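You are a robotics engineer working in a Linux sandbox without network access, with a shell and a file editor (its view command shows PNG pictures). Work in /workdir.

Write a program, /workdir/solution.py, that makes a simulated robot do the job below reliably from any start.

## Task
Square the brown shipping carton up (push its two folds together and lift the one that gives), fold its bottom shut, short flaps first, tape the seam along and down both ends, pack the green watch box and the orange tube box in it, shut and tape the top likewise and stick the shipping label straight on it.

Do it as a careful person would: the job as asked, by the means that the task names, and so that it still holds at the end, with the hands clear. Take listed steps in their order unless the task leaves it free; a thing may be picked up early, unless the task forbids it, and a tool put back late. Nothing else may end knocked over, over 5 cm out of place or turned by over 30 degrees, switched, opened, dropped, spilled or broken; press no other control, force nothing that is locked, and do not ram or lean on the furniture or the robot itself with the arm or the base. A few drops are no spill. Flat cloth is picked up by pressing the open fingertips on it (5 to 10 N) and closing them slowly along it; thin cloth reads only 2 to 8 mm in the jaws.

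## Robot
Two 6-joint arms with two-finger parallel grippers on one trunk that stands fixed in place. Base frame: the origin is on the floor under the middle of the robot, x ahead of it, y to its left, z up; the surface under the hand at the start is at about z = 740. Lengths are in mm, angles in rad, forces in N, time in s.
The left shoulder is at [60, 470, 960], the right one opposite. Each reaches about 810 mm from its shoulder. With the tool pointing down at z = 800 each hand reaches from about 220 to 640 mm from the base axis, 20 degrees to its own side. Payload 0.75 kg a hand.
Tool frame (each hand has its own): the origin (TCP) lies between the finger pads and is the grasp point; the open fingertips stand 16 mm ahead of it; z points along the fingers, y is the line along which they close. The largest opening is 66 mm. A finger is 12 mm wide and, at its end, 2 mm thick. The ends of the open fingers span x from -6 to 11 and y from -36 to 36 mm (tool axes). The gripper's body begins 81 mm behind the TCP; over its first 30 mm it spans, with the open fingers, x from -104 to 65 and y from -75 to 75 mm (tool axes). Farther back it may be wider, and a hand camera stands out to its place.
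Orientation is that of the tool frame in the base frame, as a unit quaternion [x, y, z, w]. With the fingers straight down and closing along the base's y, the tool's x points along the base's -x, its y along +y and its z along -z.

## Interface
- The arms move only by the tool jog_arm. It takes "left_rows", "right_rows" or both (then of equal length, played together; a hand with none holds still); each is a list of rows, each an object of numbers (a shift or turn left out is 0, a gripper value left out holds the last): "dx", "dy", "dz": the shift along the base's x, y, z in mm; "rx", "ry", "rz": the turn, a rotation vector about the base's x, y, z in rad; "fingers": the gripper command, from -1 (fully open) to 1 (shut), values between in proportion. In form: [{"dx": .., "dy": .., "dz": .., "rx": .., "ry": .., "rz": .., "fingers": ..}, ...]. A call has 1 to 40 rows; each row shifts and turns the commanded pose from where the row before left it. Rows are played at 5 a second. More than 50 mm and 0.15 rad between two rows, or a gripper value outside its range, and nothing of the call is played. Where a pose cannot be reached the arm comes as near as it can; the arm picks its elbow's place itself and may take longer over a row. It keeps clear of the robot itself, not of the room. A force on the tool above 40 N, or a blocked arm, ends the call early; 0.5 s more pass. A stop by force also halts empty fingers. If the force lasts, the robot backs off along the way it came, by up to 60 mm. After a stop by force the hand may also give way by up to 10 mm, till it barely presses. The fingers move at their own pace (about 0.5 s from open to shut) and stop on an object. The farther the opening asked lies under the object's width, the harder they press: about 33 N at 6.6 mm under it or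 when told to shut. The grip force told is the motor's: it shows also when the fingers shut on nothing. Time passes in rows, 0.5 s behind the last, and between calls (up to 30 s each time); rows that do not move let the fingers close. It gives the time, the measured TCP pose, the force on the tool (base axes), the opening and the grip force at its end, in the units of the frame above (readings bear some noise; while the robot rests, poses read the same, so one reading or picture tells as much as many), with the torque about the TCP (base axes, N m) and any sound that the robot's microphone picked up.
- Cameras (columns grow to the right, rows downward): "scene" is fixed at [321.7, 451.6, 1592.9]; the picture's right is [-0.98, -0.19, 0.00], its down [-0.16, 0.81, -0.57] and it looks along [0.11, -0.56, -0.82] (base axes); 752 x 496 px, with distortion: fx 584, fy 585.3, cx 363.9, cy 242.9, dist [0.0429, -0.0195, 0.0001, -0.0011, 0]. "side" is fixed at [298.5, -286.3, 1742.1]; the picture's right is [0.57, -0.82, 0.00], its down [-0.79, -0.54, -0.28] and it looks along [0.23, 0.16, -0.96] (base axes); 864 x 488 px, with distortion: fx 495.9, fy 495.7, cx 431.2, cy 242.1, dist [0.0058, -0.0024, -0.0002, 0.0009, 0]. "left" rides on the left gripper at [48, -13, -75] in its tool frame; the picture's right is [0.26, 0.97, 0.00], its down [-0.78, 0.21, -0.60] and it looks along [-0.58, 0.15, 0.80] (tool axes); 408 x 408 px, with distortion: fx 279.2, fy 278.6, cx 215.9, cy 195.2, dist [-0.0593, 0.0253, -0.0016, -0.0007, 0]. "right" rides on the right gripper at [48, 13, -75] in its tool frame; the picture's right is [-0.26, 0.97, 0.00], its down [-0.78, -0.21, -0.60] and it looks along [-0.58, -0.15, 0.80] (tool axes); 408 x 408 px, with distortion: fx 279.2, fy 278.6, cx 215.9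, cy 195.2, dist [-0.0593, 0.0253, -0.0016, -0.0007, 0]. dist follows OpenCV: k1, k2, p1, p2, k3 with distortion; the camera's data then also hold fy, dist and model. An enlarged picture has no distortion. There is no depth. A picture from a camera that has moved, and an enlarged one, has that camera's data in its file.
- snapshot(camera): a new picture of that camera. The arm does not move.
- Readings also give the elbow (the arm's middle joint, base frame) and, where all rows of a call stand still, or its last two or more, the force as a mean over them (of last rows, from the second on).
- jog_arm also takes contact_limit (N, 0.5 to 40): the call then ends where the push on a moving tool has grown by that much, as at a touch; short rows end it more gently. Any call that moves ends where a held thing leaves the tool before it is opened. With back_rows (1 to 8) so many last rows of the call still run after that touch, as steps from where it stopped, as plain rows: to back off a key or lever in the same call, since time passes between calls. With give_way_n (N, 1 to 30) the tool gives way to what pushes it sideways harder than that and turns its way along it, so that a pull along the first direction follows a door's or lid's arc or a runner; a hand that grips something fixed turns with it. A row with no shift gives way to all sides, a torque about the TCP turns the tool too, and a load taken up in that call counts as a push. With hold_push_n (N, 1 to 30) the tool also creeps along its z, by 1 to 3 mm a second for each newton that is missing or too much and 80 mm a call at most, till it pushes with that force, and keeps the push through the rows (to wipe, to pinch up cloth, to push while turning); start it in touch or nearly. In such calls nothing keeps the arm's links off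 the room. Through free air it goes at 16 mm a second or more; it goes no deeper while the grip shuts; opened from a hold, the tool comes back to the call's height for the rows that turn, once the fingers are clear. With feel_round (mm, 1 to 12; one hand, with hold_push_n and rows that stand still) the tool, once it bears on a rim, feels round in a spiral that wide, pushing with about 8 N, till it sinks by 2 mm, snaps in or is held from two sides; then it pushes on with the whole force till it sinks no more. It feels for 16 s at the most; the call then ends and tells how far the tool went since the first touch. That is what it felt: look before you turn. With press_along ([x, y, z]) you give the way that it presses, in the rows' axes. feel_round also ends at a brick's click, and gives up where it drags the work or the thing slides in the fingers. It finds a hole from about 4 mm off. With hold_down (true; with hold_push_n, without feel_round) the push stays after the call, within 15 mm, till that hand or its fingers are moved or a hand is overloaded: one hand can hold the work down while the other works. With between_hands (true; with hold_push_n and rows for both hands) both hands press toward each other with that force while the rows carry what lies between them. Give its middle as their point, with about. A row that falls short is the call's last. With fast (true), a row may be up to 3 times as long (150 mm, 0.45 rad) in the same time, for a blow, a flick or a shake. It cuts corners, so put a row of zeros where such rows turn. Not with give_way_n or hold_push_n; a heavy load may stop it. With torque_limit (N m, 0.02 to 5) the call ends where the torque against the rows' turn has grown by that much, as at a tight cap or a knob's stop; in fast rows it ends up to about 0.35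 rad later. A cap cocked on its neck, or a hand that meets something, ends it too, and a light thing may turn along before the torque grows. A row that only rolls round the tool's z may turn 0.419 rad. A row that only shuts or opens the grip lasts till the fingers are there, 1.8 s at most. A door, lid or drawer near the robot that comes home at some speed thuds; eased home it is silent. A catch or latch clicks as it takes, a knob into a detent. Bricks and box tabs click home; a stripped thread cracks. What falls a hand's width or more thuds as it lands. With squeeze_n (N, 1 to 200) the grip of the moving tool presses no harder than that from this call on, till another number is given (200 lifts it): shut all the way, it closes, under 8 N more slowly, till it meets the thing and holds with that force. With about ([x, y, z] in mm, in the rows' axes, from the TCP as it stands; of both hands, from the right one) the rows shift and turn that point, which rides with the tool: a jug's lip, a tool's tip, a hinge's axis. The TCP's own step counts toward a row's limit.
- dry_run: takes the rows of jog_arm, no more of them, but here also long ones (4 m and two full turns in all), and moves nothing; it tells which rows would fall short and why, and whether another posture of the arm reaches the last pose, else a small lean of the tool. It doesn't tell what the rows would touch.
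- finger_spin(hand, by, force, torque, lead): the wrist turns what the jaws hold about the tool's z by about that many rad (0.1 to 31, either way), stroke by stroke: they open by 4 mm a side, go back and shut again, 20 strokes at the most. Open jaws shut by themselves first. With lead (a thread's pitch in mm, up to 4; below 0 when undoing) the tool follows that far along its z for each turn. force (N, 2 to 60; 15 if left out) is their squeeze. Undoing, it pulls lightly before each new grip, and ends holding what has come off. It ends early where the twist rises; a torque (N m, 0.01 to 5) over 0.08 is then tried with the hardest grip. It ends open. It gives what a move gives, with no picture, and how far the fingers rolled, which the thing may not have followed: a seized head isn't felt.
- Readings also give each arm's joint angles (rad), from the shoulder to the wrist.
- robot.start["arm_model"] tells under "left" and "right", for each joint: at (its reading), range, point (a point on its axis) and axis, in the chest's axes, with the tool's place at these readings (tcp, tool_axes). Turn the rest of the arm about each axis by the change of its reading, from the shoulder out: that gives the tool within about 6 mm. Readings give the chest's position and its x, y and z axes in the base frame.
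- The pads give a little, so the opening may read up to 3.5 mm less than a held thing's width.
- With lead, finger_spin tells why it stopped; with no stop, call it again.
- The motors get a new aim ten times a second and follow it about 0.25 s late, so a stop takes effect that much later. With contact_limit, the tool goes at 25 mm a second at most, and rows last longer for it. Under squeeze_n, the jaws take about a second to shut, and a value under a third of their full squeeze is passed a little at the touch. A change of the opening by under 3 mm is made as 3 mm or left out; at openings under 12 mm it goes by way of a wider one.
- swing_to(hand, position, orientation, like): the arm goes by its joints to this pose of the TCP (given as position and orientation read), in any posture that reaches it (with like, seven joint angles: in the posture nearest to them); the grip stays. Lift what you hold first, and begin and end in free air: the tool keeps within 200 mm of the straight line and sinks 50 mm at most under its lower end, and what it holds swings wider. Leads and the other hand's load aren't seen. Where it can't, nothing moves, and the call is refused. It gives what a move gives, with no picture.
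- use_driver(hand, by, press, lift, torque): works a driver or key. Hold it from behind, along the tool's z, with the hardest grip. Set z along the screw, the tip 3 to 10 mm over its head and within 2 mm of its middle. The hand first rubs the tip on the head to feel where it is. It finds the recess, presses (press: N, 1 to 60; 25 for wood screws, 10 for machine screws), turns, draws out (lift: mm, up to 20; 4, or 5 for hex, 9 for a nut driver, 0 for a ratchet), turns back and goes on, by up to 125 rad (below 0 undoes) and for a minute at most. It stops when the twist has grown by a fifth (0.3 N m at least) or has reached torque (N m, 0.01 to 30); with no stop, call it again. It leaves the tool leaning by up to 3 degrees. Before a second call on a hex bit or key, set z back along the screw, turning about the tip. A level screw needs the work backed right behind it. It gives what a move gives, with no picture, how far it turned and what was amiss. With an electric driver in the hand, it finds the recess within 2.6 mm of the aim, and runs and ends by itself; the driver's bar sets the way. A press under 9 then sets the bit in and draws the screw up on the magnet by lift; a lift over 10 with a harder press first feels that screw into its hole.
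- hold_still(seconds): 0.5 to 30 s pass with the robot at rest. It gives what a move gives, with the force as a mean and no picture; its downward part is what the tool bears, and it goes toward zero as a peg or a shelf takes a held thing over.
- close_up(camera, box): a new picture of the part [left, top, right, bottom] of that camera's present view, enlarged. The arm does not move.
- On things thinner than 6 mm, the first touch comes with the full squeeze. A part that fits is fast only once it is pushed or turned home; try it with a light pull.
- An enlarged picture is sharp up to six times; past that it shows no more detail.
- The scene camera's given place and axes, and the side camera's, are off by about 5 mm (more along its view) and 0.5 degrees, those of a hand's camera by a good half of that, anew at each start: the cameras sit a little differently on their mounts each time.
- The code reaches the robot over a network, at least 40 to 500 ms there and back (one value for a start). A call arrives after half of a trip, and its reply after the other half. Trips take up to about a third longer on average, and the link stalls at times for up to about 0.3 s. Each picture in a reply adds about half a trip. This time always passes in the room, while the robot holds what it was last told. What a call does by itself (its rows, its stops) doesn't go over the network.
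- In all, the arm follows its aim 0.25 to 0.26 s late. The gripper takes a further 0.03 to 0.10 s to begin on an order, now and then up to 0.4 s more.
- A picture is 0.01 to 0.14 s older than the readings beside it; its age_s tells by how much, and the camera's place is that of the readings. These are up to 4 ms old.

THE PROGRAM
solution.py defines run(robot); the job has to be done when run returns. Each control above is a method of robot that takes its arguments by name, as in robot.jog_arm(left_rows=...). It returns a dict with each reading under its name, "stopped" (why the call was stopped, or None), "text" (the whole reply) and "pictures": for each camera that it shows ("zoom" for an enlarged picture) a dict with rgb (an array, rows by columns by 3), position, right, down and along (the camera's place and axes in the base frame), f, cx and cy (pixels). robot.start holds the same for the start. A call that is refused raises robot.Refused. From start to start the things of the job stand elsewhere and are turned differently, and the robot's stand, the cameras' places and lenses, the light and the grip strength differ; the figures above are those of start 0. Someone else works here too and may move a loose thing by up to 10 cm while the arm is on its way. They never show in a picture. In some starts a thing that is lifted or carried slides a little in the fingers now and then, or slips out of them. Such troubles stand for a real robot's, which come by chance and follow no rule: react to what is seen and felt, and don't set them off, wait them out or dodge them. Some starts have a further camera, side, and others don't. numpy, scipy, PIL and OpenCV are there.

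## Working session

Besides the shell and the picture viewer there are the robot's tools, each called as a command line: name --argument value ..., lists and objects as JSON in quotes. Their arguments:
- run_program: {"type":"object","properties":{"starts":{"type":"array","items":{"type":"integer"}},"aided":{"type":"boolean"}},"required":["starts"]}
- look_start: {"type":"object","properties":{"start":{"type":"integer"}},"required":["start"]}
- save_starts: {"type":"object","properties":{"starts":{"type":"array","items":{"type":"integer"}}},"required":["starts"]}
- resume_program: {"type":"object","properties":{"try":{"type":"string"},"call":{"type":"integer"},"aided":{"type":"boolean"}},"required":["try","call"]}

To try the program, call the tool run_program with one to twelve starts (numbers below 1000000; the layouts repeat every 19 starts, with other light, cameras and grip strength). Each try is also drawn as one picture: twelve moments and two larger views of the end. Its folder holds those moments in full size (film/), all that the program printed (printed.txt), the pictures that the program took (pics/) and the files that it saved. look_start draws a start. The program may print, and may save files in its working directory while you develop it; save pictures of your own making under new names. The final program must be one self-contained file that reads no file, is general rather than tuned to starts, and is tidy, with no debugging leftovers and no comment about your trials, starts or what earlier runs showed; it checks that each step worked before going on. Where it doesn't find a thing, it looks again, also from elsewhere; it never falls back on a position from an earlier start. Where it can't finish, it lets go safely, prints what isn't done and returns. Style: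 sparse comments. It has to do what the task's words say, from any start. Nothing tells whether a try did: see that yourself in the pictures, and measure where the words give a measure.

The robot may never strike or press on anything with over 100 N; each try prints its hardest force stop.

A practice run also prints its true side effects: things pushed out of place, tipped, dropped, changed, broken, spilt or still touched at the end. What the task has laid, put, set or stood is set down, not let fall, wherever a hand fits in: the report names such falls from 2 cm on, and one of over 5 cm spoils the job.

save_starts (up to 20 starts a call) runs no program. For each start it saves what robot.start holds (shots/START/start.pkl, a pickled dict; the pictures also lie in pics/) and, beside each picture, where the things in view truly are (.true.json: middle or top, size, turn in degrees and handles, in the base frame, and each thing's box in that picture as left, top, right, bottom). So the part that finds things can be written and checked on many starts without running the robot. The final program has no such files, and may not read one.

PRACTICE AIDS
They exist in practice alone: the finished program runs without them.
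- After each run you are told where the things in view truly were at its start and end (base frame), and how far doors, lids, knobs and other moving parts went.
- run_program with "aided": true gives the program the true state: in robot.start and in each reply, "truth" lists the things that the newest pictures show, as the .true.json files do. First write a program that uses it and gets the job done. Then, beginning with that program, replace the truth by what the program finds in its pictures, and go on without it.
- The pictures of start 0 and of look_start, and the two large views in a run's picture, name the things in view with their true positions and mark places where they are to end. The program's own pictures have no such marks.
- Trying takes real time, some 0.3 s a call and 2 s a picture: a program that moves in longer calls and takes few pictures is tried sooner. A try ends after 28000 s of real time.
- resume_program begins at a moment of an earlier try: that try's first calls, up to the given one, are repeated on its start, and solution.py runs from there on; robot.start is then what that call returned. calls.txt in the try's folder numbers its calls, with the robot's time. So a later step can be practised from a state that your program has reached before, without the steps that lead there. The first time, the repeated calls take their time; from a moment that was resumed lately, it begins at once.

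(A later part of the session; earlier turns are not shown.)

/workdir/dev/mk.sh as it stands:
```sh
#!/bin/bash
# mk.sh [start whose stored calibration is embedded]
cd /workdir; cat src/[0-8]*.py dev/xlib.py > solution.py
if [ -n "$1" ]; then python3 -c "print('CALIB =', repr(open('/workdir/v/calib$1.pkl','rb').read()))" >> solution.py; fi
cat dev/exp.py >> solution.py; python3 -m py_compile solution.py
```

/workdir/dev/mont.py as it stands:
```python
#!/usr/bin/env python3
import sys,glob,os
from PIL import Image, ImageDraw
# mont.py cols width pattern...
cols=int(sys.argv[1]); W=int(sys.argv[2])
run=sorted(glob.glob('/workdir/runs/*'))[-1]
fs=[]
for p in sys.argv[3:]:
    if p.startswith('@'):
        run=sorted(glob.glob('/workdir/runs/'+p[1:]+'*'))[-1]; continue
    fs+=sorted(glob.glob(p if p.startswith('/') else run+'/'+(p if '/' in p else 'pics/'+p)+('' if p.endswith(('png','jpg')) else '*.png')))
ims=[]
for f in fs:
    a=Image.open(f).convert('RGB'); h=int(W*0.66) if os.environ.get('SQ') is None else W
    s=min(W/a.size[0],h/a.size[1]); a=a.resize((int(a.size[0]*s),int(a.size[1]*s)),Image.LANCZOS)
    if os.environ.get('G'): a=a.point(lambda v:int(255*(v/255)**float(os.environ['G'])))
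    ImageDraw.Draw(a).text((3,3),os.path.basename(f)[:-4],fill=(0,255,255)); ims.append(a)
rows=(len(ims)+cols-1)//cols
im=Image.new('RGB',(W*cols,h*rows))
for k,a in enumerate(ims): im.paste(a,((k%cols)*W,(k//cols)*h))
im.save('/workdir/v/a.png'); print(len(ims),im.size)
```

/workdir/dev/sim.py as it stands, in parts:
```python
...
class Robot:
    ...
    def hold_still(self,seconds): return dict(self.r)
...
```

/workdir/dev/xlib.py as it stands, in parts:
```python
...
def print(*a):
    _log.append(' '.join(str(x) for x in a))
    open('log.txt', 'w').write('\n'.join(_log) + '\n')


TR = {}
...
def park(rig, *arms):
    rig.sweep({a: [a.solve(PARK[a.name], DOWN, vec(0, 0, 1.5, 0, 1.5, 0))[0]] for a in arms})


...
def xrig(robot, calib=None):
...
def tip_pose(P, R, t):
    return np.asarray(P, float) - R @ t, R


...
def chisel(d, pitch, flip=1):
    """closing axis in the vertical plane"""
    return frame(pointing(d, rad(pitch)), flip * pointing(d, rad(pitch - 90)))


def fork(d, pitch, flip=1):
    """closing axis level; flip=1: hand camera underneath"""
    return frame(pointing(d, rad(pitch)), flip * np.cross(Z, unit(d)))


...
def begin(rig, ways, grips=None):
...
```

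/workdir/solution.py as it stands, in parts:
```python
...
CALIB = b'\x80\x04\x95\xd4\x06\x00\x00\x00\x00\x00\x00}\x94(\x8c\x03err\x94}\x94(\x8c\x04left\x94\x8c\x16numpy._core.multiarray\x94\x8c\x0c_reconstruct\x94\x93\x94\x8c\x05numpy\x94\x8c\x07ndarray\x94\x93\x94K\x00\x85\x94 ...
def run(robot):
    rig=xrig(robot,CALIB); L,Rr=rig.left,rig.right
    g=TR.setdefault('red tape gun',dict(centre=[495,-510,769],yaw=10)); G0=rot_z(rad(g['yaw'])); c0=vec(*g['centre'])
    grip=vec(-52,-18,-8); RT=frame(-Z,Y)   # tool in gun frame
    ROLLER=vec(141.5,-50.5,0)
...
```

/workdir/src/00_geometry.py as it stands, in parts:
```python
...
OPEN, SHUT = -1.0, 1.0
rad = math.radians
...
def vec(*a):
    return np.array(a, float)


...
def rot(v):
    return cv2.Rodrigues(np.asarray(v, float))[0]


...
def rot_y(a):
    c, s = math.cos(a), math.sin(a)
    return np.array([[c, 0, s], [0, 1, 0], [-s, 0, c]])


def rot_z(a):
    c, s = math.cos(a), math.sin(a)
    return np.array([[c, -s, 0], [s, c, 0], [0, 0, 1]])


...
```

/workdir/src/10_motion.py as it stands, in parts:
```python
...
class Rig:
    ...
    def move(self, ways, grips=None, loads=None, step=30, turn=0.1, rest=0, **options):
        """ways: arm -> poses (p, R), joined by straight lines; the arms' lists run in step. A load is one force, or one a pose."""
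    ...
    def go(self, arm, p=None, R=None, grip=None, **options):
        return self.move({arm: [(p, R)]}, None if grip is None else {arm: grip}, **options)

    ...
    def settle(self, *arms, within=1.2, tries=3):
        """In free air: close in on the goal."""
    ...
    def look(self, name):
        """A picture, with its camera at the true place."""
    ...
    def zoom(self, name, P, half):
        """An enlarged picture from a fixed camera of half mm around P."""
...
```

```bash
cd /workdir && dev/lg && python3 dev/mont.py 4 450 '0*'
```

```text
posture right [-0.2  0.2  1.8 -0.   1.1 -0.4] room 0.19
posture left [ 0.8  0.9  0.9  0.6  0.9 -2.6] room 0.11
at roller [ 642.9 -534.4  766.8] ctr exp [ 494.7 -509.4  768. ] true [495.0, -510.0, 769.0] 10.0 0 [[406.0, -543.0, 769.0]] F [-0.7  0.4 -2.2] T [-0.02, -0.07, 0.01] op 65.9 FL [ 5.2 -5.9 -3.4] [430.0, -148.0, 742.0] []
shut roller [ 643.5 -533.9  768.3] ctr exp [ 495.4 -509.2  769.2] true [495.0, -511.0, 769.0] 10.0 0 [[406.0, -545.0, 769.0]] F [ 1.1  0.2 -1. ] T [-0.14, 0.28, 0.03] op 21.8 FL [ 5.8 -4.8 -3.6] [430.0, -148.0, 742.0] []
lifted roller [ 643.9 -532.7  958.9] ctr exp [ 495.7 -508.3  961.4] true [494.0, -509.0, 927.0] 11.0 37 [[424.0, -540.0, 984.0]] F [ 0.9 -1.1 -7.3] T [-0.13, 0.14, 0.01] op 21.8 FL [ 4.7 -4.5 -2. ] [430.0, -148.0, 742.0] []
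upright roller [ 476.4 -201.5  890.1] ctr exp [ 416.7 -200.8 1028. ] true [412.0, -166.0, 1030.0] 48.0 115 [[349.0, -222.0, 1074.0]] F [ 4.2  1.1 -6.6] T [-0.14, 0.24, 0.14] op 21.8 FL [ 3.6 -2.  -2.1] [430.0, -148.0, 742.0] []
over roller [ 488.2 -202.4  791. ] ctr exp [ 420.6 -202.8  925.2] true [420.0, -162.0, 938.0] 50.0 122 [[353.0, -227.0, 956.0]] F [ 4.6  0.9 17.2] T [2.52, -1.5, -0.81] op 27.4 FL [-5.   6.5 10.8] [432.0, -151.0, 742.0] []
z 775 roller [ 486.8 -203.4  785.1] ctr exp [ 421.  -203.7  920.2] true [421.0, -162.0, 934.0] 51.0 124 [[355.0, -228.0, 951.0]] F [ 2.5 -1.5 19.1] T [2.19, -1.4, -0.79] op 28.9 FL [-5.5  7.4 10.2] [432.0, -151.0, 742.0] []
z 768 roller [ 488.1 -202.   780.5] ctr exp [ 422.7 -203.4  915.7] true [423.0, -161.0, 931.0] 52.0 125 [[357.0, -228.0, 946.0]] F [ 2.3 -2.3 20.9] T [2.38, -1.3, -0.74] op 28.9 FL [-6.5  7.2  9.8] [432.0, -151.0, 742.0] []
z 762 roller [ 490.7 -202.   774.5] ctr exp [ 424.9 -203.1  909.5] true [424.0, -158.0, 927.0] 53.0 126 [[359.0, -227.0, 940.0]] F [ 2.6 -1.4 19.1] T [2.36, -1.15, -0.83] op 29.6 FL [-5.4  5.7 10. ] [432.0, -151.0, 742.0] []
press roller [ 489.5 -203.1  770.5] ctr exp [ 425.4 -204.   906.4] true [424.0, -159.0, 926.0] 54.0 126 [[359.0, -228.0, 938.0]] F [ 5.5 -0.8 19.2] T [2.69, -1.37, -0.78] op 30.3 FL [-5.1  6.6 11.6] [432.0, -152.0, 742.0] []
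x 460 roller [ 476.2 -211.4  770.8] ctr exp [ 412.  -209.2  906.6] true [412.0, -164.0, 926.0] 52.0 126 [[346.0, -231.0, 938.0]] F [15.9  7.2 11.4] T [2.27, -1.46, -1.12] op 31.1 FL [-4.6  1.1 11.1] [424.0, -157.0, 742.0] []
x 440 roller [ 459.7 -204.6  772.6] ctr exp [ 391.1 -203.6  906.2] true [392.0, -159.0, 929.0] 50.0 116 [[324.0, -226.0, 935.0]] F [13.6  7.5  9.2] T [2.11, -1.55, -0.76] op 32.2 FL [-6.4 -1.1  9. ] [419.0, -161.0, 742.0] []
x 410 roller [ 436.9 -206.1  778.9] ctr exp [ 361.8 -204.9  909.1] true [363.0, -162.0, 935.0] 46.0 104 [[294.0, -227.0, 935.0]] F [14.6  8.1  6.9] T [1.89, -1.94, -0.45] op 32.6 FL [-6.  -2.1  8.6] [411.0, -166.0, 742.0] []
x 380 roller [ 420.9 -212.2  782.4] ctr exp [ 341.9 -209.   910.2] true [345.0, -167.0, 938.0] 43.0 102 [[273.0, -229.0, 933.0]] F [17.3  6.9  6. ] T [1.64, -2.09, -0.72] op 34.0 FL [-8.  -1.4  9.8] [405.0, -169.0, 742.0] []
  NOTE stops so far: 1 / stopped in row 3 (right hand): the arm was blocked; the commanded pose is now the measured one
phi 70 roller [ 439.4 -214.3  796.8] ctr exp [ 353.2 -210.6  919.8] true [355.0, -164.0, 936.0] 45.0 106 [[285.0, -228.0, 939.0]] F [5.1 0.7 0.1] T [0.35, -0.43, -0.28] op 25.2 FL [-5.   2.3  1.7] [397.0, -174.0, 742.0] []
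  NOTE stops so far: 1
phi 95 roller [ 393.  -214.5  762.9] ctr exp [ 454.4 -222.9  899.8] true [467.0, -175.0, 910.0] 79.0 141 [[437.0, -245.0, 967.0]] F [ 1.4 -9.   4.6] T [0.05, -0.65, -0.77] op 23.3 FL [-7.1  8.8  3. ] [399.0, -173.0, 742.0] []
  NOTE stops so far: 1
phi 115 roller [ 380.3 -214.5  772.7] ctr exp [ 492.3 -225.9  872.2] true [506.0, -176.0, 880.0] 101.0 139 [[504.0, -251.0, 938.0]] F [ 0.1 -9.4  4.7] T [0.25, -0.03, -0.14] op 22.6 FL [-6.5  7.6  2.2] [399.0, -173.0, 742.0] []
  NOTE stops so far: 1
phi 125 roller [ 375.8 -212.9  781.3] ctr exp [ 506.3 -224.1  854.8] true [520.0, -173.0, 861.0] 109.0 132 [[533.0, -250.0, 916.0]] F [ -1.6 -11.3   7.7] T [0.55, 0.4, 0.53] op 22.2 FL [-6.3  6.8  1.2] [400.0, -173.0, 742.0] []
  NOTE stops so far: 1
phi 135 roller [ 374.2 -211.4  788.8] ctr exp [ 516.6 -222.5  835.2] true [530.0, -172.0, 841.0] 115.0 125 [[555.0, -250.0, 889.0]] F [ -2.6 -10.5   9.3] T [1.23, 0.68, 1.2] op 22.2 FL [-5.6  6.9  0.9] [400.0, -172.0, 742.0] []
  NOTE stops so far: 1
phi 143 roller [ 377.2 -208.9  794.2] ctr exp [ 524.7 -219.   820.8] true [534.0, -169.0, 828.0] 120.0 113 [[570.0, -246.0, 869.0]] F [-3.  -7.8 12. ] T [1.05, 0.69, 0.66] op 21.8 FL [-4.7  5.8  2.5] [400.0, -172.0, 742.0] []
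  NOTE stops so far: 1
away roller [ 367.4 -212.5  807.8] ctr exp [ 512.3 -226.1  845. ] true [525.0, -176.0, 848.0] 115.0 116 [[552.0, -252.0, 898.0]] F [11.2 -5.  -7.3] T [-0.48, -0.5, -0.52] op 22.2 FL [-6.   7.2  4.2] [400.0, -172.0, 742.0] []
dict_keys(['carton', 'green watch box', 'carton inside', 'orange tube box', 'shipping label', 'carton left bottom flap', 'carton front bottom flap', 'carton left wall', 'carton back bottom flap', 'order board', 'carton back wall', 'carton left top flap', 'carton front top flap', 'carton back top flap', 'red tape gun', 'label feeder', 'carton right wall', 'carton leaflet'])
16 (1800, 1188)
```

View /workdir/v/a.png

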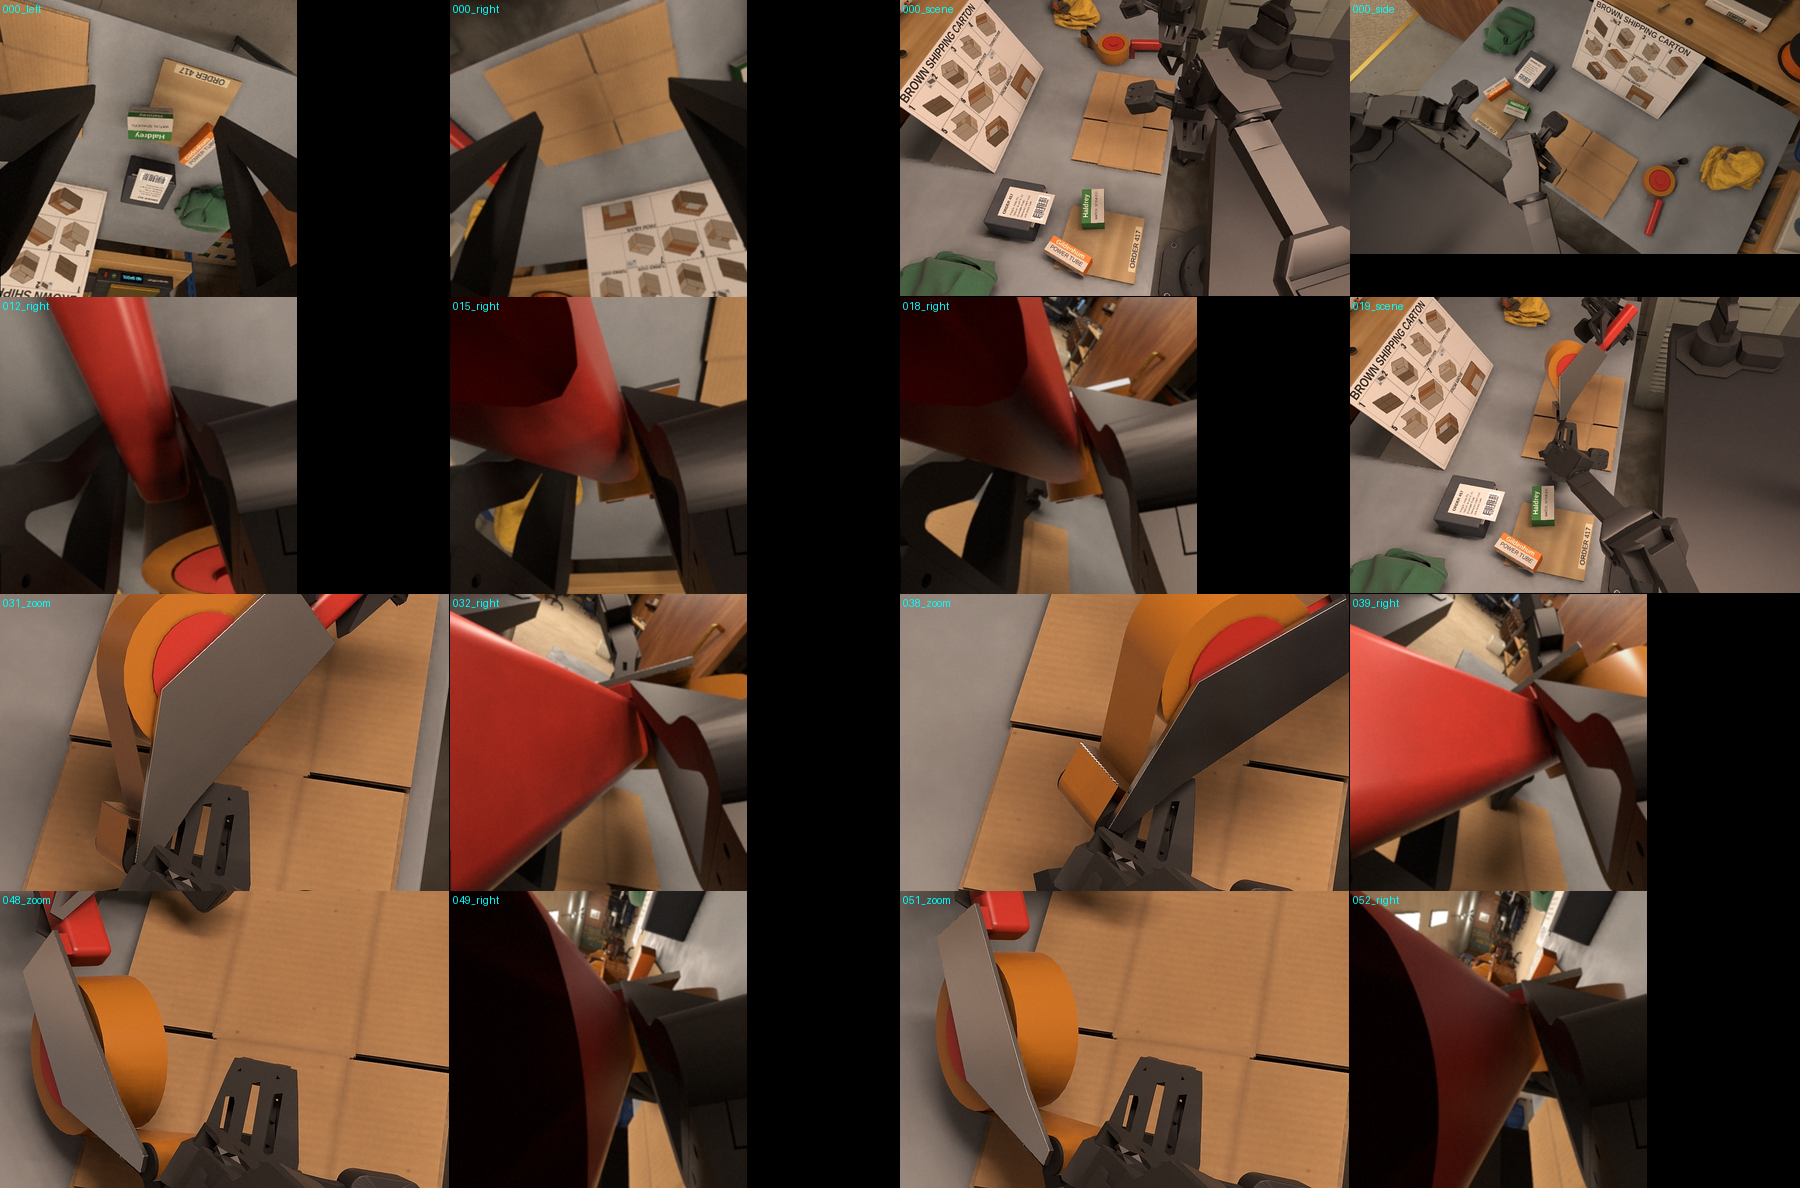

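```bash
cd /workdir && cat > dev/exp.py <<'E'
def run(robot):
    rig=xrig(robot,CALIB); L,Rr=rig.left,rig.right
    TR.setdefault('red tape gun',dict(centre=[495,-510,769],yaw=10))
    ROLLER=vec(141.5,-50.5,0)
    park(rig,L)
    for pitch,gx,gz in ((31,-88,0),(42,-84,-6),(54,-52,-8)):
        g=TR['red tape gun']; G0=rot_z(rad(g['yaw'])); c0=vec(*g['centre'])
        grip=vec(gx,-18,gz); RT=fork(X,pitch,1)
        def tool(P,G): return P+G@(grip-ROLLER),G@RT
        def st(tag):
            p,R=Rr.pose; G=R@RT.T; t=TR['red tape gun']
            print(tag,'ctr exp',p-G@grip,'true',t['centre'],t.get('yaw'),t.get('tilt'),t.get('handles'),'F',Rr.force,'T',np.round(rig.last['right_torque'],2).tolist(),'op',Rr.opening)
        P0=c0+G0@ROLLER
        way=[tool(P0+100*Z,G0),tool(P0,G0)]
        begin(rig,{Rr:way},{Rr:OPEN})
        rig.move({Rr:[tool(P0+40*Z,G0)]}); rig.settle(Rr)
        rig.move({Rr:[way[1]]},step=10); rig.settle(Rr); st('at %d'%pitch)
        rig.go(Rr,grip=SHUT,rest=4); st('shut')
        Rr.tip=RT.T@(vec(10,0,0)-grip)
        rig.move({Rr:[tool(P0+30*Z,G0),way[0]]},loads={Rr:3*Z},step=15,rest=3); st('lifted'); rig.zoom('scene',c0+100*Z-60*X,170)
        robot.hold_still(seconds=3); rig.go(Rr); st('later')
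        rig.move({Rr:[tool(P0+10*Z,G0),way[1]]},loads={Rr:0*Z},step=15,rest=1); st('down')
        rig.go(Rr,grip=OPEN,rest=3); rig.move({Rr:[way[0]]}); rig.look('right'); st('off')
E
dev/mk.sh 0 && python3 dev/sim.py 0 | grep posture
```

```text
posture right [-0.5  0.1  2.6 -0.9 -0.8  0.3] room 0.47
posture right [-0.4  0.1  2.5 -1.2 -0.5  0.6] room 0.23
posture right [-0.3  0.1  2.3 -2.  -0.3  1.5] room 0.03
```

run_program --starts '[0]' --aided true

```text
start 0: the program ran to its end; ended at 77 s after 49 calls; force stops 0; side effects: none; picture: runs/028_start0/film.png
truly, at the start (base frame, mm): brown shipping carton middle [430.0, -148.0, 742.0], turned -90.0 degrees; green watch box middle [455.0, 100.0, 770.0], turned -77.0 degrees; brown shipping carton inside top [383.0, -148.0, 818.0], turned -90.0 degrees; orange tube box middle [483.0, 223.0, 768.0], turned 162.0 degrees; shipping label middle [604.0, 140.0, 815.0], turned -90.0 degrees; brown shipping carton left bottom flap middle [343.0, -118.0, 748.0], turned to 0.0 degrees (shut 90.0, open 0.0); brown shipping carton front bottom flap middle [339.0, -148.0, 742.0], turned to 0.0 degrees (shut 90.0, open 0.0); brown shipping carton left wall middle [430.0, -118.0, 748.0], turned to 2.0 degrees (shut 90.0, open 0.0); brown shipping carton back bottom flap middle [340.0, -298.0, 751.0], turned to 0.0 degrees (shut 90.0, open 0.0); order board middle [420.0, 170.0, 744.0], turned -90.0 degrees; brown shipping carton back wall middle [431.0, -298.0, 751.0], turned to 178.0 degrees (shut 90.0, open 0.0); brown shipping carton left top flap middle [517.0, -117.0, 748.0], turned to 0.0 degrees (shut 90.0, open 0.0); brown shipping carton front top flap middle [522.0, -147.0,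 742.0], turned to 0.0 degrees (shut 90.0, open 0.0); brown shipping carton back top flap middle [523.0, -297.0, 751.0], turned to 0.0 degrees (shut 90.0, open 0.0)
truly, at the end (base frame, mm): brown shipping carton middle [430.0, -148.0, 742.0], turned -90.0 degrees; green watch box middle [455.0, 100.0, 770.0], turned -77.0 degrees; brown shipping carton inside top [383.0, -148.0, 818.0], turned -90.0 degrees; orange tube box middle [483.0, 223.0, 768.0], turned 162.0 degrees; shipping label middle [604.0, 140.0, 815.0], turned -90.0 degrees; red tape gun middle [489.0, -512.0, 769.0], turned 10.0 degrees; brown shipping carton right wall middle [431.0, -328.0, 744.0], turned to 2.0 degrees (shut 90.0, open 0.0); brown shipping carton right top flap middle [519.0, -327.0, 744.0], turned to -0.0 degrees (shut 90.0, open 0.0); brown shipping carton back wall middle [431.0, -298.0, 751.0], turned to 178.0 degrees (shut 90.0, open 0.0); brown shipping carton back top flap middle [523.0, -297.0, 751.0], turned to 0.0 degrees (shut 90.0, open 0.0); brown shipping carton back bottom flap middle [340.0, -298.0, 751.0], turned to 0.0 degrees (shut 90.0, open 0.0); yellow t-shirt middle [734.0, -700.0, 775.0], its own corners (two of the hem, then the upper outer ends) [[653.0, -695.0, 742.0], [729.0, -677.0, 741.0], [750.0, -798.0, 741.0], [673.0, -627.0, 743.0]], the middle of its top edge [826.0, -753.0, 742.0], 17% lying open; order board middle [420.0, 170.0, 744.0], turned -90.0 degrees; brown shipping carton front top flap middle [522.0, -147.0, 742.0], turned to 0.0 degrees (shut 90.0, open 0.0); brown shipping carton front bottom flap middle [339.0, -148.0, 742.0], turned to 0.0 degrees (shut 90.0, open 0.0); brown shipping carton left wall middle [430.0, -118.0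, 748.0], turned to 2.0 degrees (shut 90.0, open 0.0)
truly, parts that move: brown shipping carton left bottom flap turns from 90 (shut) to 0 (open) degrees: 0 at the start, 0 to 0 on the way, 0 at the end; brown shipping carton front bottom flap turns from 90 (shut) to 0 (open) degrees: 0 at the start, 0 to 0 on the way, 0 at the end; brown shipping carton left wall turns from 90 (shut) to 0 (open) degrees: 2 at the start, 2 to 2 on the way, 2 at the end; brown shipping carton back bottom flap turns from 90 (shut) to 0 (open) degrees: 0 at the start, 0 to 0 on the way, 0 at the end; brown shipping carton back wall turns from 90 (shut) to 0 (open) degrees: 178 at the start, 178 to 178 on the way, 178 at the end; brown shipping carton left top flap turns from 90 (shut) to 0 (open) degrees: 0 at the start, 0 to 0 on the way, 0 at the end; brown shipping carton front top flap turns from 90 (shut) to 0 (open) degrees: 0 at the start, 0 to 0 on the way, 0 at the end; brown shipping carton back top flap turns from 90 (shut) to 0 (open) degrees: 0 at the start, 0 to 0 on the way, 0 at the end
```

```bash
cd /workdir && dev/lg && SQ=1 python3 dev/mont.py 3 500 '*zoom'
```

```text
posture right [-0.5  0.1  2.6 -0.9 -0.8  0.3] room 0.47
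at 31 ctr exp [ 495.4 -509.6  769.1] true [495.0, -510.0, 769.0] 10.0 0 [[406.0, -543.0, 769.0]] F [-2.2  1.  -3.6] T [0.01, -0.1, 0.02] op 65.9
shut ctr exp [ 496.4 -510.2  769.5] true [495.0, -511.0, 769.0] 11.0 0 [[407.0, -545.0, 769.0]] F [-1.6  1.2  0.2] T [-0.07, 0.16, -0.01] op 21.8
lifted ctr exp [ 496.1 -509.1  865. ] true [491.0, -511.0, 830.0] 10.0 26 [[411.0, -543.0, 872.0]] F [ 2.4 -0.9 -7. ] T [-0.16, 0.1, 0.0] op 21.8
later ctr exp [ 495.8 -509.   865.4] true [490.0, -511.0, 831.0] 10.0 26 [[411.0, -543.0, 872.0]] F [ 1.4 -1.1 -6.5] T [-0.11, 0.17, -0.01] op 21.8
down ctr exp [ 494.9 -508.9  769.1] true [494.0, -511.0, 770.0] 10.0 1 [[405.0, -544.0, 768.0]] F [-6.7  0.9 14.3] T [0.04, 0.05, 0.09] op 21.8
off ctr exp [ 496.5 -508.   866.1] true [494.0, -511.0, 769.0] 10.0 0 [[405.0, -544.0, 769.0]] F [ 1.6 -1.  -3.5] T [0.07, -0.08, 0.0] op 65.9
posture right [-0.4  0.1  2.5 -1.2 -0.5  0.6] room 0.23
at 42 ctr exp [ 494.6 -511.   768.4] true [494.0, -511.0, 769.0] 10.0 0 [[405.0, -544.0, 769.0]] F [-2.3  0.2  2. ] T [0.04, -0.06, 0.06] op 65.9
shut ctr exp [ 493.8 -510.7  766.7] true [494.0, -512.0, 769.0] 11.0 0 [[405.0, -546.0, 769.0]] F [-1.1 -0.3  3.3] T [0.18, 0.12, 0.19] op 21.8
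lifted ctr exp [ 491.8 -510.3  860. ] true [493.0, -511.0, 849.0] 10.0 11 [[406.0, -544.0, 866.0]] F [-0.6  0.4 -8.1] T [-0.1, 0.33, 0.04] op 21.8
later ctr exp [ 493.1 -510.9  861.5] true [495.0, -511.0, 850.0] 10.0 11 [[407.0, -545.0, 868.0]] F [-1.3 -1.1 -7.7] T [-0.13, 0.39, 0.04] op 21.8
down ctr exp [ 490.6 -510.2  766.4] true [491.0, -511.0, 769.0] 10.0 0 [[402.0, -545.0, 769.0]] F [-5.7  1.4 10.1] T [0.07, 0.19, 0.1] op 21.8
off ctr exp [ 493.2 -510.3  863.2] true [491.0, -512.0, 769.0] 10.0 0 [[402.0, -545.0, 769.0]] F [-0.3  0.4 -2.7] T [0.06, -0.11, 0.04] op 65.9
posture right [-0.3  0.1  2.3 -2.  -0.3  1.5] room 0.04
at 54 ctr exp [ 491.7 -512.9  769. ] true [491.0, -512.0, 769.0] 10.0 1 [[402.0, -545.0, 768.0]] F [ 0.3 -0.5  0.9] T [-0.01, 0.16, -0.01] op 65.9
shut ctr exp [ 491.  -511.4  768. ] true [491.0, -513.0, 769.0] 10.0 0 [[402.0, -546.0, 768.0]] F [-3.4  0.2  2.4] T [0.26, 0.23, 0.18] op 21.8
lifted ctr exp [ 488.7 -511.1  861.1] true [489.0, -512.0, 862.0] 10.0 1 [[400.0, -546.0, 863.0]] F [ 0.5 -0.3 -6.5] T [-0.15, 0.32, 0.01] op 21.8
later ctr exp [ 490.  -511.9  862.8] true [490.0, -513.0, 864.0] 10.0 0 [[401.0, -547.0, 864.0]] F [ 1.2  1.1 -6.5] T [-0.11, 0.27, -0.01] op 21.8
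down ctr exp [ 489.4 -510.1  767.8] true [489.0, -512.0, 769.0] 10.0 0 [[400.0, -545.0, 769.0]] F [-7.4  1.4 11.6] T [-0.14, 0.39, 0.09] op 21.8
off ctr exp [ 491.4 -508.9  866.8] true [489.0, -512.0, 769.0] 10.0 0 [[400.0, -545.0, 769.0]] F [ 0.1  0.8 -2.3] T [-0.03, -0.02, -0.08] op 65.9
3 (1500, 500)
```

View /workdir/v/a.png

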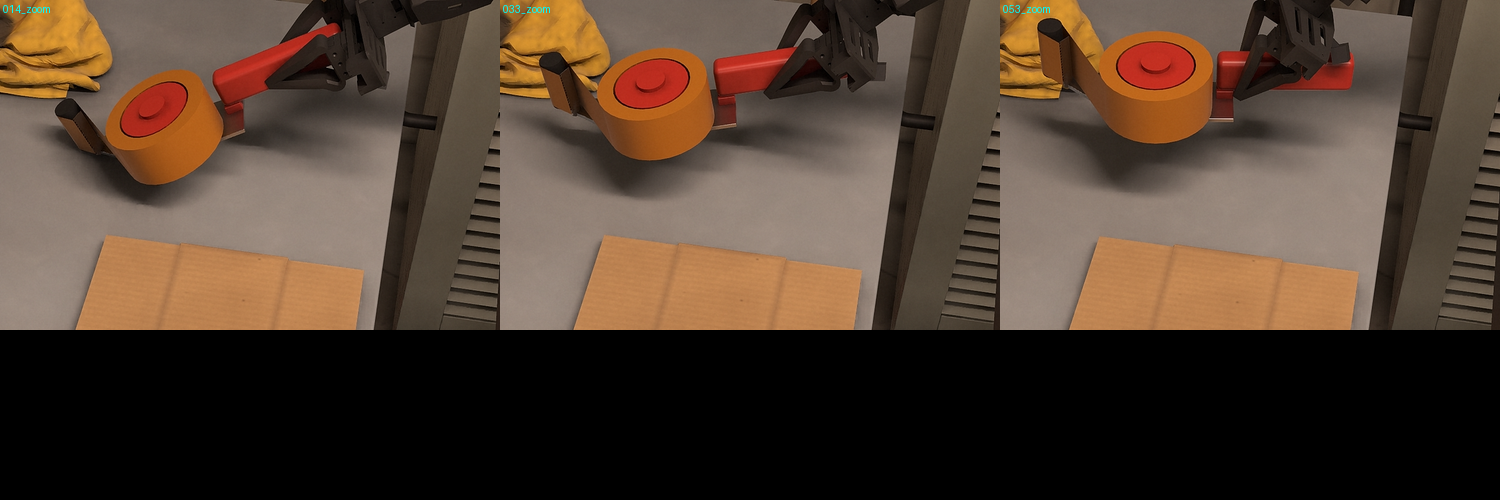

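```bash
cd /workdir
cat > dev/exp.py <<'E'
def run(robot):
    rig=xrig(robot,CALIB); L,Rr=rig.left,rig.right
    g=TR.setdefault('red tape gun',dict(centre=[495,-510,769],yaw=10)); G0=rot_z(rad(g['yaw'])); c0=vec(*g['centre'])
    grip=vec(-52,-18,-8); RT=fork(X,54)   # tool in gun frame
    ROLLER=vec(141.5,-50.5,0)
    def tool(P,G): return P+G@(grip-ROLLER),G@RT
    def up(phi): return rot_y(rad(phi))@rot(X*math.pi/2)
    def st(tag):
        p,R=Rr.pose; G=R@RT.T; t=TR['red tape gun']
        d=lambda a,b:np.round(np.array(a)-b).tolist()
        print(tag,'roller',p+G@(ROLLER-grip),'phi %.0f'%-np.degrees(np.arctan2(G[2,0],G[0,0])),'ctr off',d(t['centre'],p-G@grip),'h off',d(t.get('handles',[[0,0,0]])[0],p+G@(vec(-93.4,-17,0)-grip)),'F',Rr.force,'T',np.round(rig.last['right_torque'],2).tolist(),'op',Rr.opening,'FL',L.force,TR['carton']['centre'],[k for k in TR if 'tape' in k and 'gun' not in k])
    P0=c0+G0@ROLLER; y=-230
    way=[tool(P0+150*Z,G0),tool(P0,G0),tool(P0+200*Z,G0)]
    way2=[tool(vec(490,y,900),up(70)),tool(vec(490,y,764),up(70)),tool(vec(380,y,764),up(70)),tool(vec(380,y,764),up(95)),tool(vec(380,y,764),up(143))]
    RL=chisel(-Y,50); L.tip=vec(0,0,16)
    begin(rig,{Rr:way,L:[tip_pose(vec(430,-90,850),RL,L.tip),tip_pose(vec(430,-90,748),RL,L.tip)]},{Rr:OPEN,L:SHUT})
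    rig.move({Rr:[tool(P0+40*Z,G0)],L:[tip_pose(vec(430,-90,760),RL,L.tip)]}); rig.settle(Rr,L)
    rig.move({Rr:[way[1]]},step=10); rig.settle(Rr); st('at')
    rig.go(Rr,grip=SHUT,rest=4); st('shut')
    Rr.tip=RT.T@(vec(10,0,0)-grip)
    rig.move({Rr:[tool(P0+30*Z,G0),tool(P0+250*Z,G0)]},loads={Rr:3*Z},rest=3); st('lifted')
    begin(rig,{Rr:way2}); st('upright'); rig.look('scene')
    rig.move({L:[tip_pose(vec(430,-90,748),RL,L.tip)]},loads={L:-15*Z})
    Rr.tip=RT.T@(ROLLER-grip)
    rig.move({Rr:[tool(vec(490,y,785),up(70))]}); rig.settle(Rr); st('over')
    for z in (772,765,760):
        rig.move({Rr:[tool(vec(490,y,z),up(70))]},step=5,rest=2); st('z %d'%z)
    def zs():
        for n in ('scene','side'): rig.zoom(n,vec(440,y,770),110)
    rig.move({Rr:[(None,None)]},loads={Rr:-5*Z},rest=3); st('press'); zs()
    for x in (475,455,430,405,380):
        rig.move({Rr:[tool(vec(x,y,760),up(70))]},step=5,rest=0); st('x %d'%x)
    zs()
    for phi in (95,115,125,135,143):
        rig.move({Rr:[tool(vec(380,y,760),up(phi))]},turn=0.06); st('phi %d'%phi)
    zs()
    rig.move({Rr:[tool(vec(360,y,810),up(143))]},loads={Rr:2*Z},step=5); st('away')
    zs()
    rig.move({Rr:[tool(vec(360,y,900),up(90))]},step=15); st('away2')
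    zs()
    print(TR.keys())
E
dev/mk.sh 0 && python3 dev/sim.py 0 | grep -E 'posture|Error|Trouble'
```

```text
posture right [-0.3 -0.   2.3  0.7  0.4 -1.2] room 0.03
posture left [ 0.8  0.9  0.9  0.6  0.9 -2.6] room 0.11
posture right [0.3 0.  1.7 1.  1.1 1.2] room -0.04Traceback (most recent call last):
  File "/workdir/dev/sim.py", line 29, in <module>
    try: G['run'](Robot())
         ~~~~~~~~^^^^^^^^^
  File "solution.py", line 754, in run
    rig.move({Rr:[tool(vec(380,y,760),up(phi))]},turn=0.06); st('phi %d'%phi)
    ~~~~~~~~^^^^^^^^^^^^^^^^^^^^^^^^^^^^^^^^^^^^^^^^^^^^^^^
  File "solution.py", line 314, in move
    raise Trouble('the %s hand cannot reach %s' % (arm.name, np.round(p + t * d)))
sol.Trouble: the right hand cannot reach [ 554. -222.  850.]
```

```bash
cd /workdir && sed -i 's/vec(490,y/vec(450,y/g; s/vec(380,y/vec(340,y/g; s/(475,455,430,405,380)/(435,415,390,365,340)/; s/vec(360,y/vec(325,y/g; s/vec(440,y,770)/vec(400,y,770)/; s/y=-230/y=-250/' dev/exp.py && dev/mk.sh 0 && python3 dev/sim.py 0 2>&1 | grep -E 'posture|Error|Trouble'
```

```text
posture right [-0.3 -0.   2.3  0.7  0.4 -1.2] room 0.03
posture left [ 0.8  0.9  0.9  0.6  0.9 -2.6] room 0.11
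posture right [ 0.2 -0.1  1.9  1.   1.1  1.2] room 0.19
```

run_program --starts '[0]' --aided true

```text
start 0: the program ran to its end; ended at 61 s after 44 calls; force stops 0; side effects: post carton left is still touched; post gun is still touched; picture: runs/029_start0/film.png
truly, at the start (base frame, mm): brown shipping carton middle [430.0, -148.0, 742.0], turned -90.0 degrees; green watch box middle [455.0, 100.0, 770.0], turned -77.0 degrees; brown shipping carton inside top [383.0, -148.0, 818.0], turned -90.0 degrees; orange tube box middle [483.0, 223.0, 768.0], turned 162.0 degrees; shipping label middle [604.0, 140.0, 815.0], turned -90.0 degrees; brown shipping carton left bottom flap middle [343.0, -118.0, 748.0], turned to 0.0 degrees (shut 90.0, open 0.0); brown shipping carton front bottom flap middle [339.0, -148.0, 742.0], turned to 0.0 degrees (shut 90.0, open 0.0); brown shipping carton left wall middle [430.0, -118.0, 748.0], turned to 2.0 degrees (shut 90.0, open 0.0); brown shipping carton back bottom flap middle [340.0, -298.0, 751.0], turned to 0.0 degrees (shut 90.0, open 0.0); order board middle [420.0, 170.0, 744.0], turned -90.0 degrees; brown shipping carton back wall middle [431.0, -298.0, 751.0], turned to 178.0 degrees (shut 90.0, open 0.0); brown shipping carton left top flap middle [517.0, -117.0, 748.0], turned to 0.0 degrees (shut 90.0, open 0.0); brown shipping carton front top flap middle [522.0, -147.0, 742.0], turned to 0.0 degrees (shut 90.0, open 0.0); brown shipping carton back top flap middle [523.0, -297.0, 751.0], turned to 0.0 degrees (shut 90.0, open 0.0)
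truly, at the end (base frame, mm): brown shipping carton middle [431.0, -149.0, 742.0], turned -90.0 degrees; green watch box middle [455.0, 100.0, 770.0], turned -77.0 degrees; brown shipping carton inside top [384.0, -150.0, 818.0], turned -90.0 degrees; orange tube box middle [483.0, 223.0, 768.0], turned 162.0 degrees; shipping label middle [604.0, 140.0, 815.0], turned -90.0 degrees; brown shipping carton left wall middle [431.0, -119.0, 748.0], turned to 2.0 degrees (shut 90.0, open 0.0); red tape gun middle [374.0, -247.0, 1037.0], turned 168.0 degrees; brown shipping carton left bottom flap middle [344.0, -120.0, 748.0], turned to 0.0 degrees (shut 90.0, open 0.0); brown shipping carton left top flap middle [519.0, -119.0, 748.0], turned to 0.0 degrees (shut 90.0, open 0.0); brown shipping carton front bottom flap middle [340.0, -150.0, 742.0], turned to 0.0 degrees (shut 90.0, open 0.0); brown shipping carton front top flap middle [523.0, -149.0, 742.0], turned to 0.1 degrees (shut 90.0, open 0.0); brown shipping carton back wall middle [432.0, -299.0, 751.0], turned to 178.0 degrees (shut 90.0, open 0.0); brown shipping carton back bottom flap middle [340.0, -300.0, 751.0], turned to 0.5 degrees (shut 90.0, open 0.0); brown shipping carton back top flap middle [523.0, -299.0, 751.0], turned to 0.0 degrees (shut 90.0, open 0.0); order board middle [420.0, 170.0, 744.0], turned -90.0 degrees; label feeder middle [630.0, 140.0, 777.0], turned -90.0 degrees
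truly, parts that move: brown shipping carton left bottom flap turns from 90 (shut) to 0 (open) degrees: 0 at the start, 0 to 0 on the way, 0 at the end; brown shipping carton front bottom flap turns from 90 (shut) to 0 (open) degrees: 0 at the start, 0 to 0 on the way, 0 at the end; brown shipping carton left wall turns from 90 (shut) to 0 (open) degrees: 2 at the start, 2 to 2 on the way, 2 at the end; brown shipping carton back bottom flap turns from 90 (shut) to 0 (open) degrees: 0 at the start, 0 to 0.6 on the way, 0.5 at the end; brown shipping carton back wall turns from 90 (shut) to 0 (open) degrees: 178 at the start, 178 to 178 on the way, 178 at the end; brown shipping carton left top flap turns from 90 (shut) to 0 (open) degrees: 0 at the start, 0 to 0 on the way, 0 at the end; brown shipping carton front top flap turns from 90 (shut) to 0 (open) degrees: 0 at the start, 0 to 0.1 on the way, 0.1 at the end; brown shipping carton back top flap turns from 90 (shut) to 0 (open) degrees: 0 at the start, 0 to 0 on the way, 0 at the end
```

```bash
cd /workdir && dev/lg && python3 dev/mont.py 4 450 '*zoom'
```

```text
posture right [-0.3 -0.   2.3  0.7  0.4 -1.2] room 0.03
posture left [ 0.8  0.9  0.9  0.6  0.9 -2.6] room 0.11
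at roller [ 644.6 -534.7  770.1] phi -0 ctr off [-1.0, 0.0, -1.0] h off [-1.0, 1.0, -1.0] F [ 2.  -1.3 -2.1] T [-0.05, 0.08, 0.0] op 65.9 FL [ 5.  -4.7 -2.4] [430.0, -148.0, 742.0] []
shut roller [ 644.1 -534.7  770. ] phi -0 ctr off [-1.0, -2.0, -1.0] h off [-1.0, -3.0, -0.0] F [ 1.9 -0.8  0. ] T [-0.04, -0.1, -0.02] op 21.8 FL [ 4.6 -4.4 -2.9] [430.0, -148.0, 742.0] []
lifted roller [ 640.3 -531.6 1009.8] phi 1 ctr off [-2.0, -1.0, -1.0] h off [-1.0, -2.0, -1.0] F [ 1.9 -0.6 -6.9] T [-0.16, 0.15, -0.01] op 21.8 FL [ 3.9 -3.2 -2.9] [430.0, -148.0, 742.0] []
posture right [ 0.2 -0.1  1.9  1.   1.1  1.2] room 0.19
upright roller [ 445.7 -251.6  894.6] phi 71 ctr off [-1.0, 3.0, 0.0] h off [-1.0, 2.0, 1.0] F [-3.4 -0.7 -5.9] T [-0.06, 0.09, -0.05] op 21.8 FL [ 4.9 -5.4 -2. ] [430.0, -148.0, 742.0] []
over roller [ 451.4 -248.8  786.1] phi 70 ctr off [-0.0, 3.0, -0.0] h off [-0.0, 1.0, 1.0] F [ 2.3  1.5 -6.6] T [-0.07, 0.15, -0.02] op 21.8 FL [-4.2  6.2 13. ] [431.0, -148.0, 742.0] []
z 772 roller [ 456.1 -249.9  775.7] phi 69 ctr off [-1.0, 4.0, 0.0] h off [-1.0, 2.0, 1.0] F [ 0.3 -0.2 -2.1] T [0.04, 0.2, 0.08] op 21.8 FL [-4.4  5.7 13.2] [431.0, -149.0, 742.0] []
z 765 roller [ 456.9 -249.3  768.3] phi 69 ctr off [-0.0, 3.0, 0.0] h off [-1.0, 1.0, -0.0] F [ 0.8 -0.4 -1.8] T [0.01, 0.2, 0.09] op 21.8 FL [-3.4  5.7 12.5] [431.0, -149.0, 742.0] []
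z 760 roller [ 455.9 -249.2  764.7] phi 69 ctr off [-0.0, 3.0, 0.0] h off [-0.0, 1.0, 1.0] F [ 0.  -1.1 -1.5] T [0.02, 0.22, 0.1] op 21.8 FL [-3.3  4.7 13.1] [431.0, -149.0, 742.0] []
press roller [ 456.3 -248.9  764.6] phi 69 ctr off [-0.0, 3.0, 0.0] h off [-0.0, 1.0, 1.0] F [-2.1  0.3  5. ] T [-0.09, -0.18, -0.05] op 21.8 FL [-2.4  3.9 11.9] [431.0, -149.0, 742.0] []
x 435 roller [ 443.8 -250.1  764.8] phi 69 ctr off [-0.0, 3.0, -0.0] h off [-1.0, 2.0, -0.0] F [3.6 0.  1.5] T [-0.04, -0.15, 0.09] op 21.8 FL [-3.3  5.  12.4] [431.0, -149.0, 742.0] []
x 415 roller [ 426.  -250.1  764.6] phi 68 ctr off [-1.0, 3.0, 0.0] h off [-1.0, 1.0, 1.0] F [ 3.2 -0.3  2.1] T [-0.08, -0.18, 0.12] op 21.8 FL [-2.6  4.3 13.1] [431.0, -149.0, 742.0] []
x 390 roller [ 400.2 -250.3  764.6] phi 69 ctr off [-1.0, 2.0, 0.0] h off [-1.0, 1.0, 0.0] F [3.7 1.4 1.3] T [-0.01, -0.22, 0.18] op 21.8 FL [-3.1  4.1 12.6] [431.0, -149.0, 742.0] []
x 365 roller [ 374.8 -250.3  764.5] phi 68 ctr off [-1.0, 2.0, 0.0] h off [-1.0, 2.0, 1.0] F [5.  0.6 2.9] T [-0.1, -0.19, 0.1] op 21.8 FL [-1.8  3.2 13.2] [431.0, -149.0, 742.0] []
x 340 roller [ 348.5 -250.2  764.3] phi 69 ctr off [-0.0, 3.0, 1.0] h off [-1.0, 1.0, 1.0] F [ 4.  -0.1  2.7] T [-0.07, -0.26, 0.15] op 21.8 FL [-3.1  2.7 12.4] [431.0, -149.0, 742.0] []
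phi 95 roller [ 338.3 -246.   761.9] phi 96 ctr off [-0.0, 2.0, 2.0] h off [1.0, 4.0, 2.0] F [-2.5 -0.1  6.9] T [0.19, 0.47, -0.13] op 21.8 FL [-2.8  2.7 12. ] [431.0, -149.0, 742.0] []
phi 115 roller [ 335.9 -249.5  759. ] phi 116 ctr off [-1.0, 3.0, 2.0] h off [2.0, 3.0, 1.0] F [-2.9 -0.8  2.5] T [0.17, 0.58, -0.17] op 21.8 FL [-3.1  2.6 13.5] [431.0, -149.0, 742.0] []
phi 125 roller [ 336.1 -249.6  757.2] phi 126 ctr off [-0.0, 3.0, 2.0] h off [3.0, 4.0, 1.0] F [-3.6 -0.5  3.2] T [-0.04, 0.8, -0.04] op 21.8 FL [-2.8  3.3 13.3] [431.0, -149.0, 742.0] []
phi 135 roller [ 342.6 -243.2  770.7] phi 135 ctr off [-0.0, 1.0, 3.0] h off [3.0, 5.0, 1.0] F [-5.5 -2.4 16.9] T [0.02, 0.86, 0.04] op 22.2 FL [-0.5 -0.3 11.4] [431.0, -149.0, 742.0] []
phi 143 roller [ 351.4 -239.4  782.1] phi 142 ctr off [-2.0, 0.0, 5.0] h off [4.0, 6.0, -1.0] F [-1.9 -0.7 24.2] T [0.21, 1.02, -0.07] op 22.6 FL [-0.5  0.7 10.7] [431.0, -149.0, 742.0] []
away roller [ 322.8 -248.6  803.2] phi 144 ctr off [2.0, 1.0, 2.0] h off [3.0, 6.0, 2.0] F [ 7.8  0.4 -7.1] T [0.0, -0.28, -0.07] op 21.8 FL [-1.8  2.4 13.8] [431.0, -149.0, 742.0] []
away2 roller [ 322.3 -249.1  897.1] phi 91 ctr off [-1.0, 3.0, -1.0] h off [-0.0, 2.0, -1.0] F [ 3.7  0.8 -2.6] T [0.08, 0.16, 0.04] op 21.8 FL [-1.   3.2 12.5] [431.0, -149.0, 742.0] []
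dict_keys(['carton', 'green watch box', 'carton inside', 'orange tube box', 'shipping label', 'carton left bottom flap', 'carton front bottom flap', 'carton left wall', 'carton back bottom flap', 'order board', 'carton back wall', 'carton left top flap', 'carton front top flap', 'carton back top flap', 'red tape gun', 'label feeder'])
10 (1800, 891)
```

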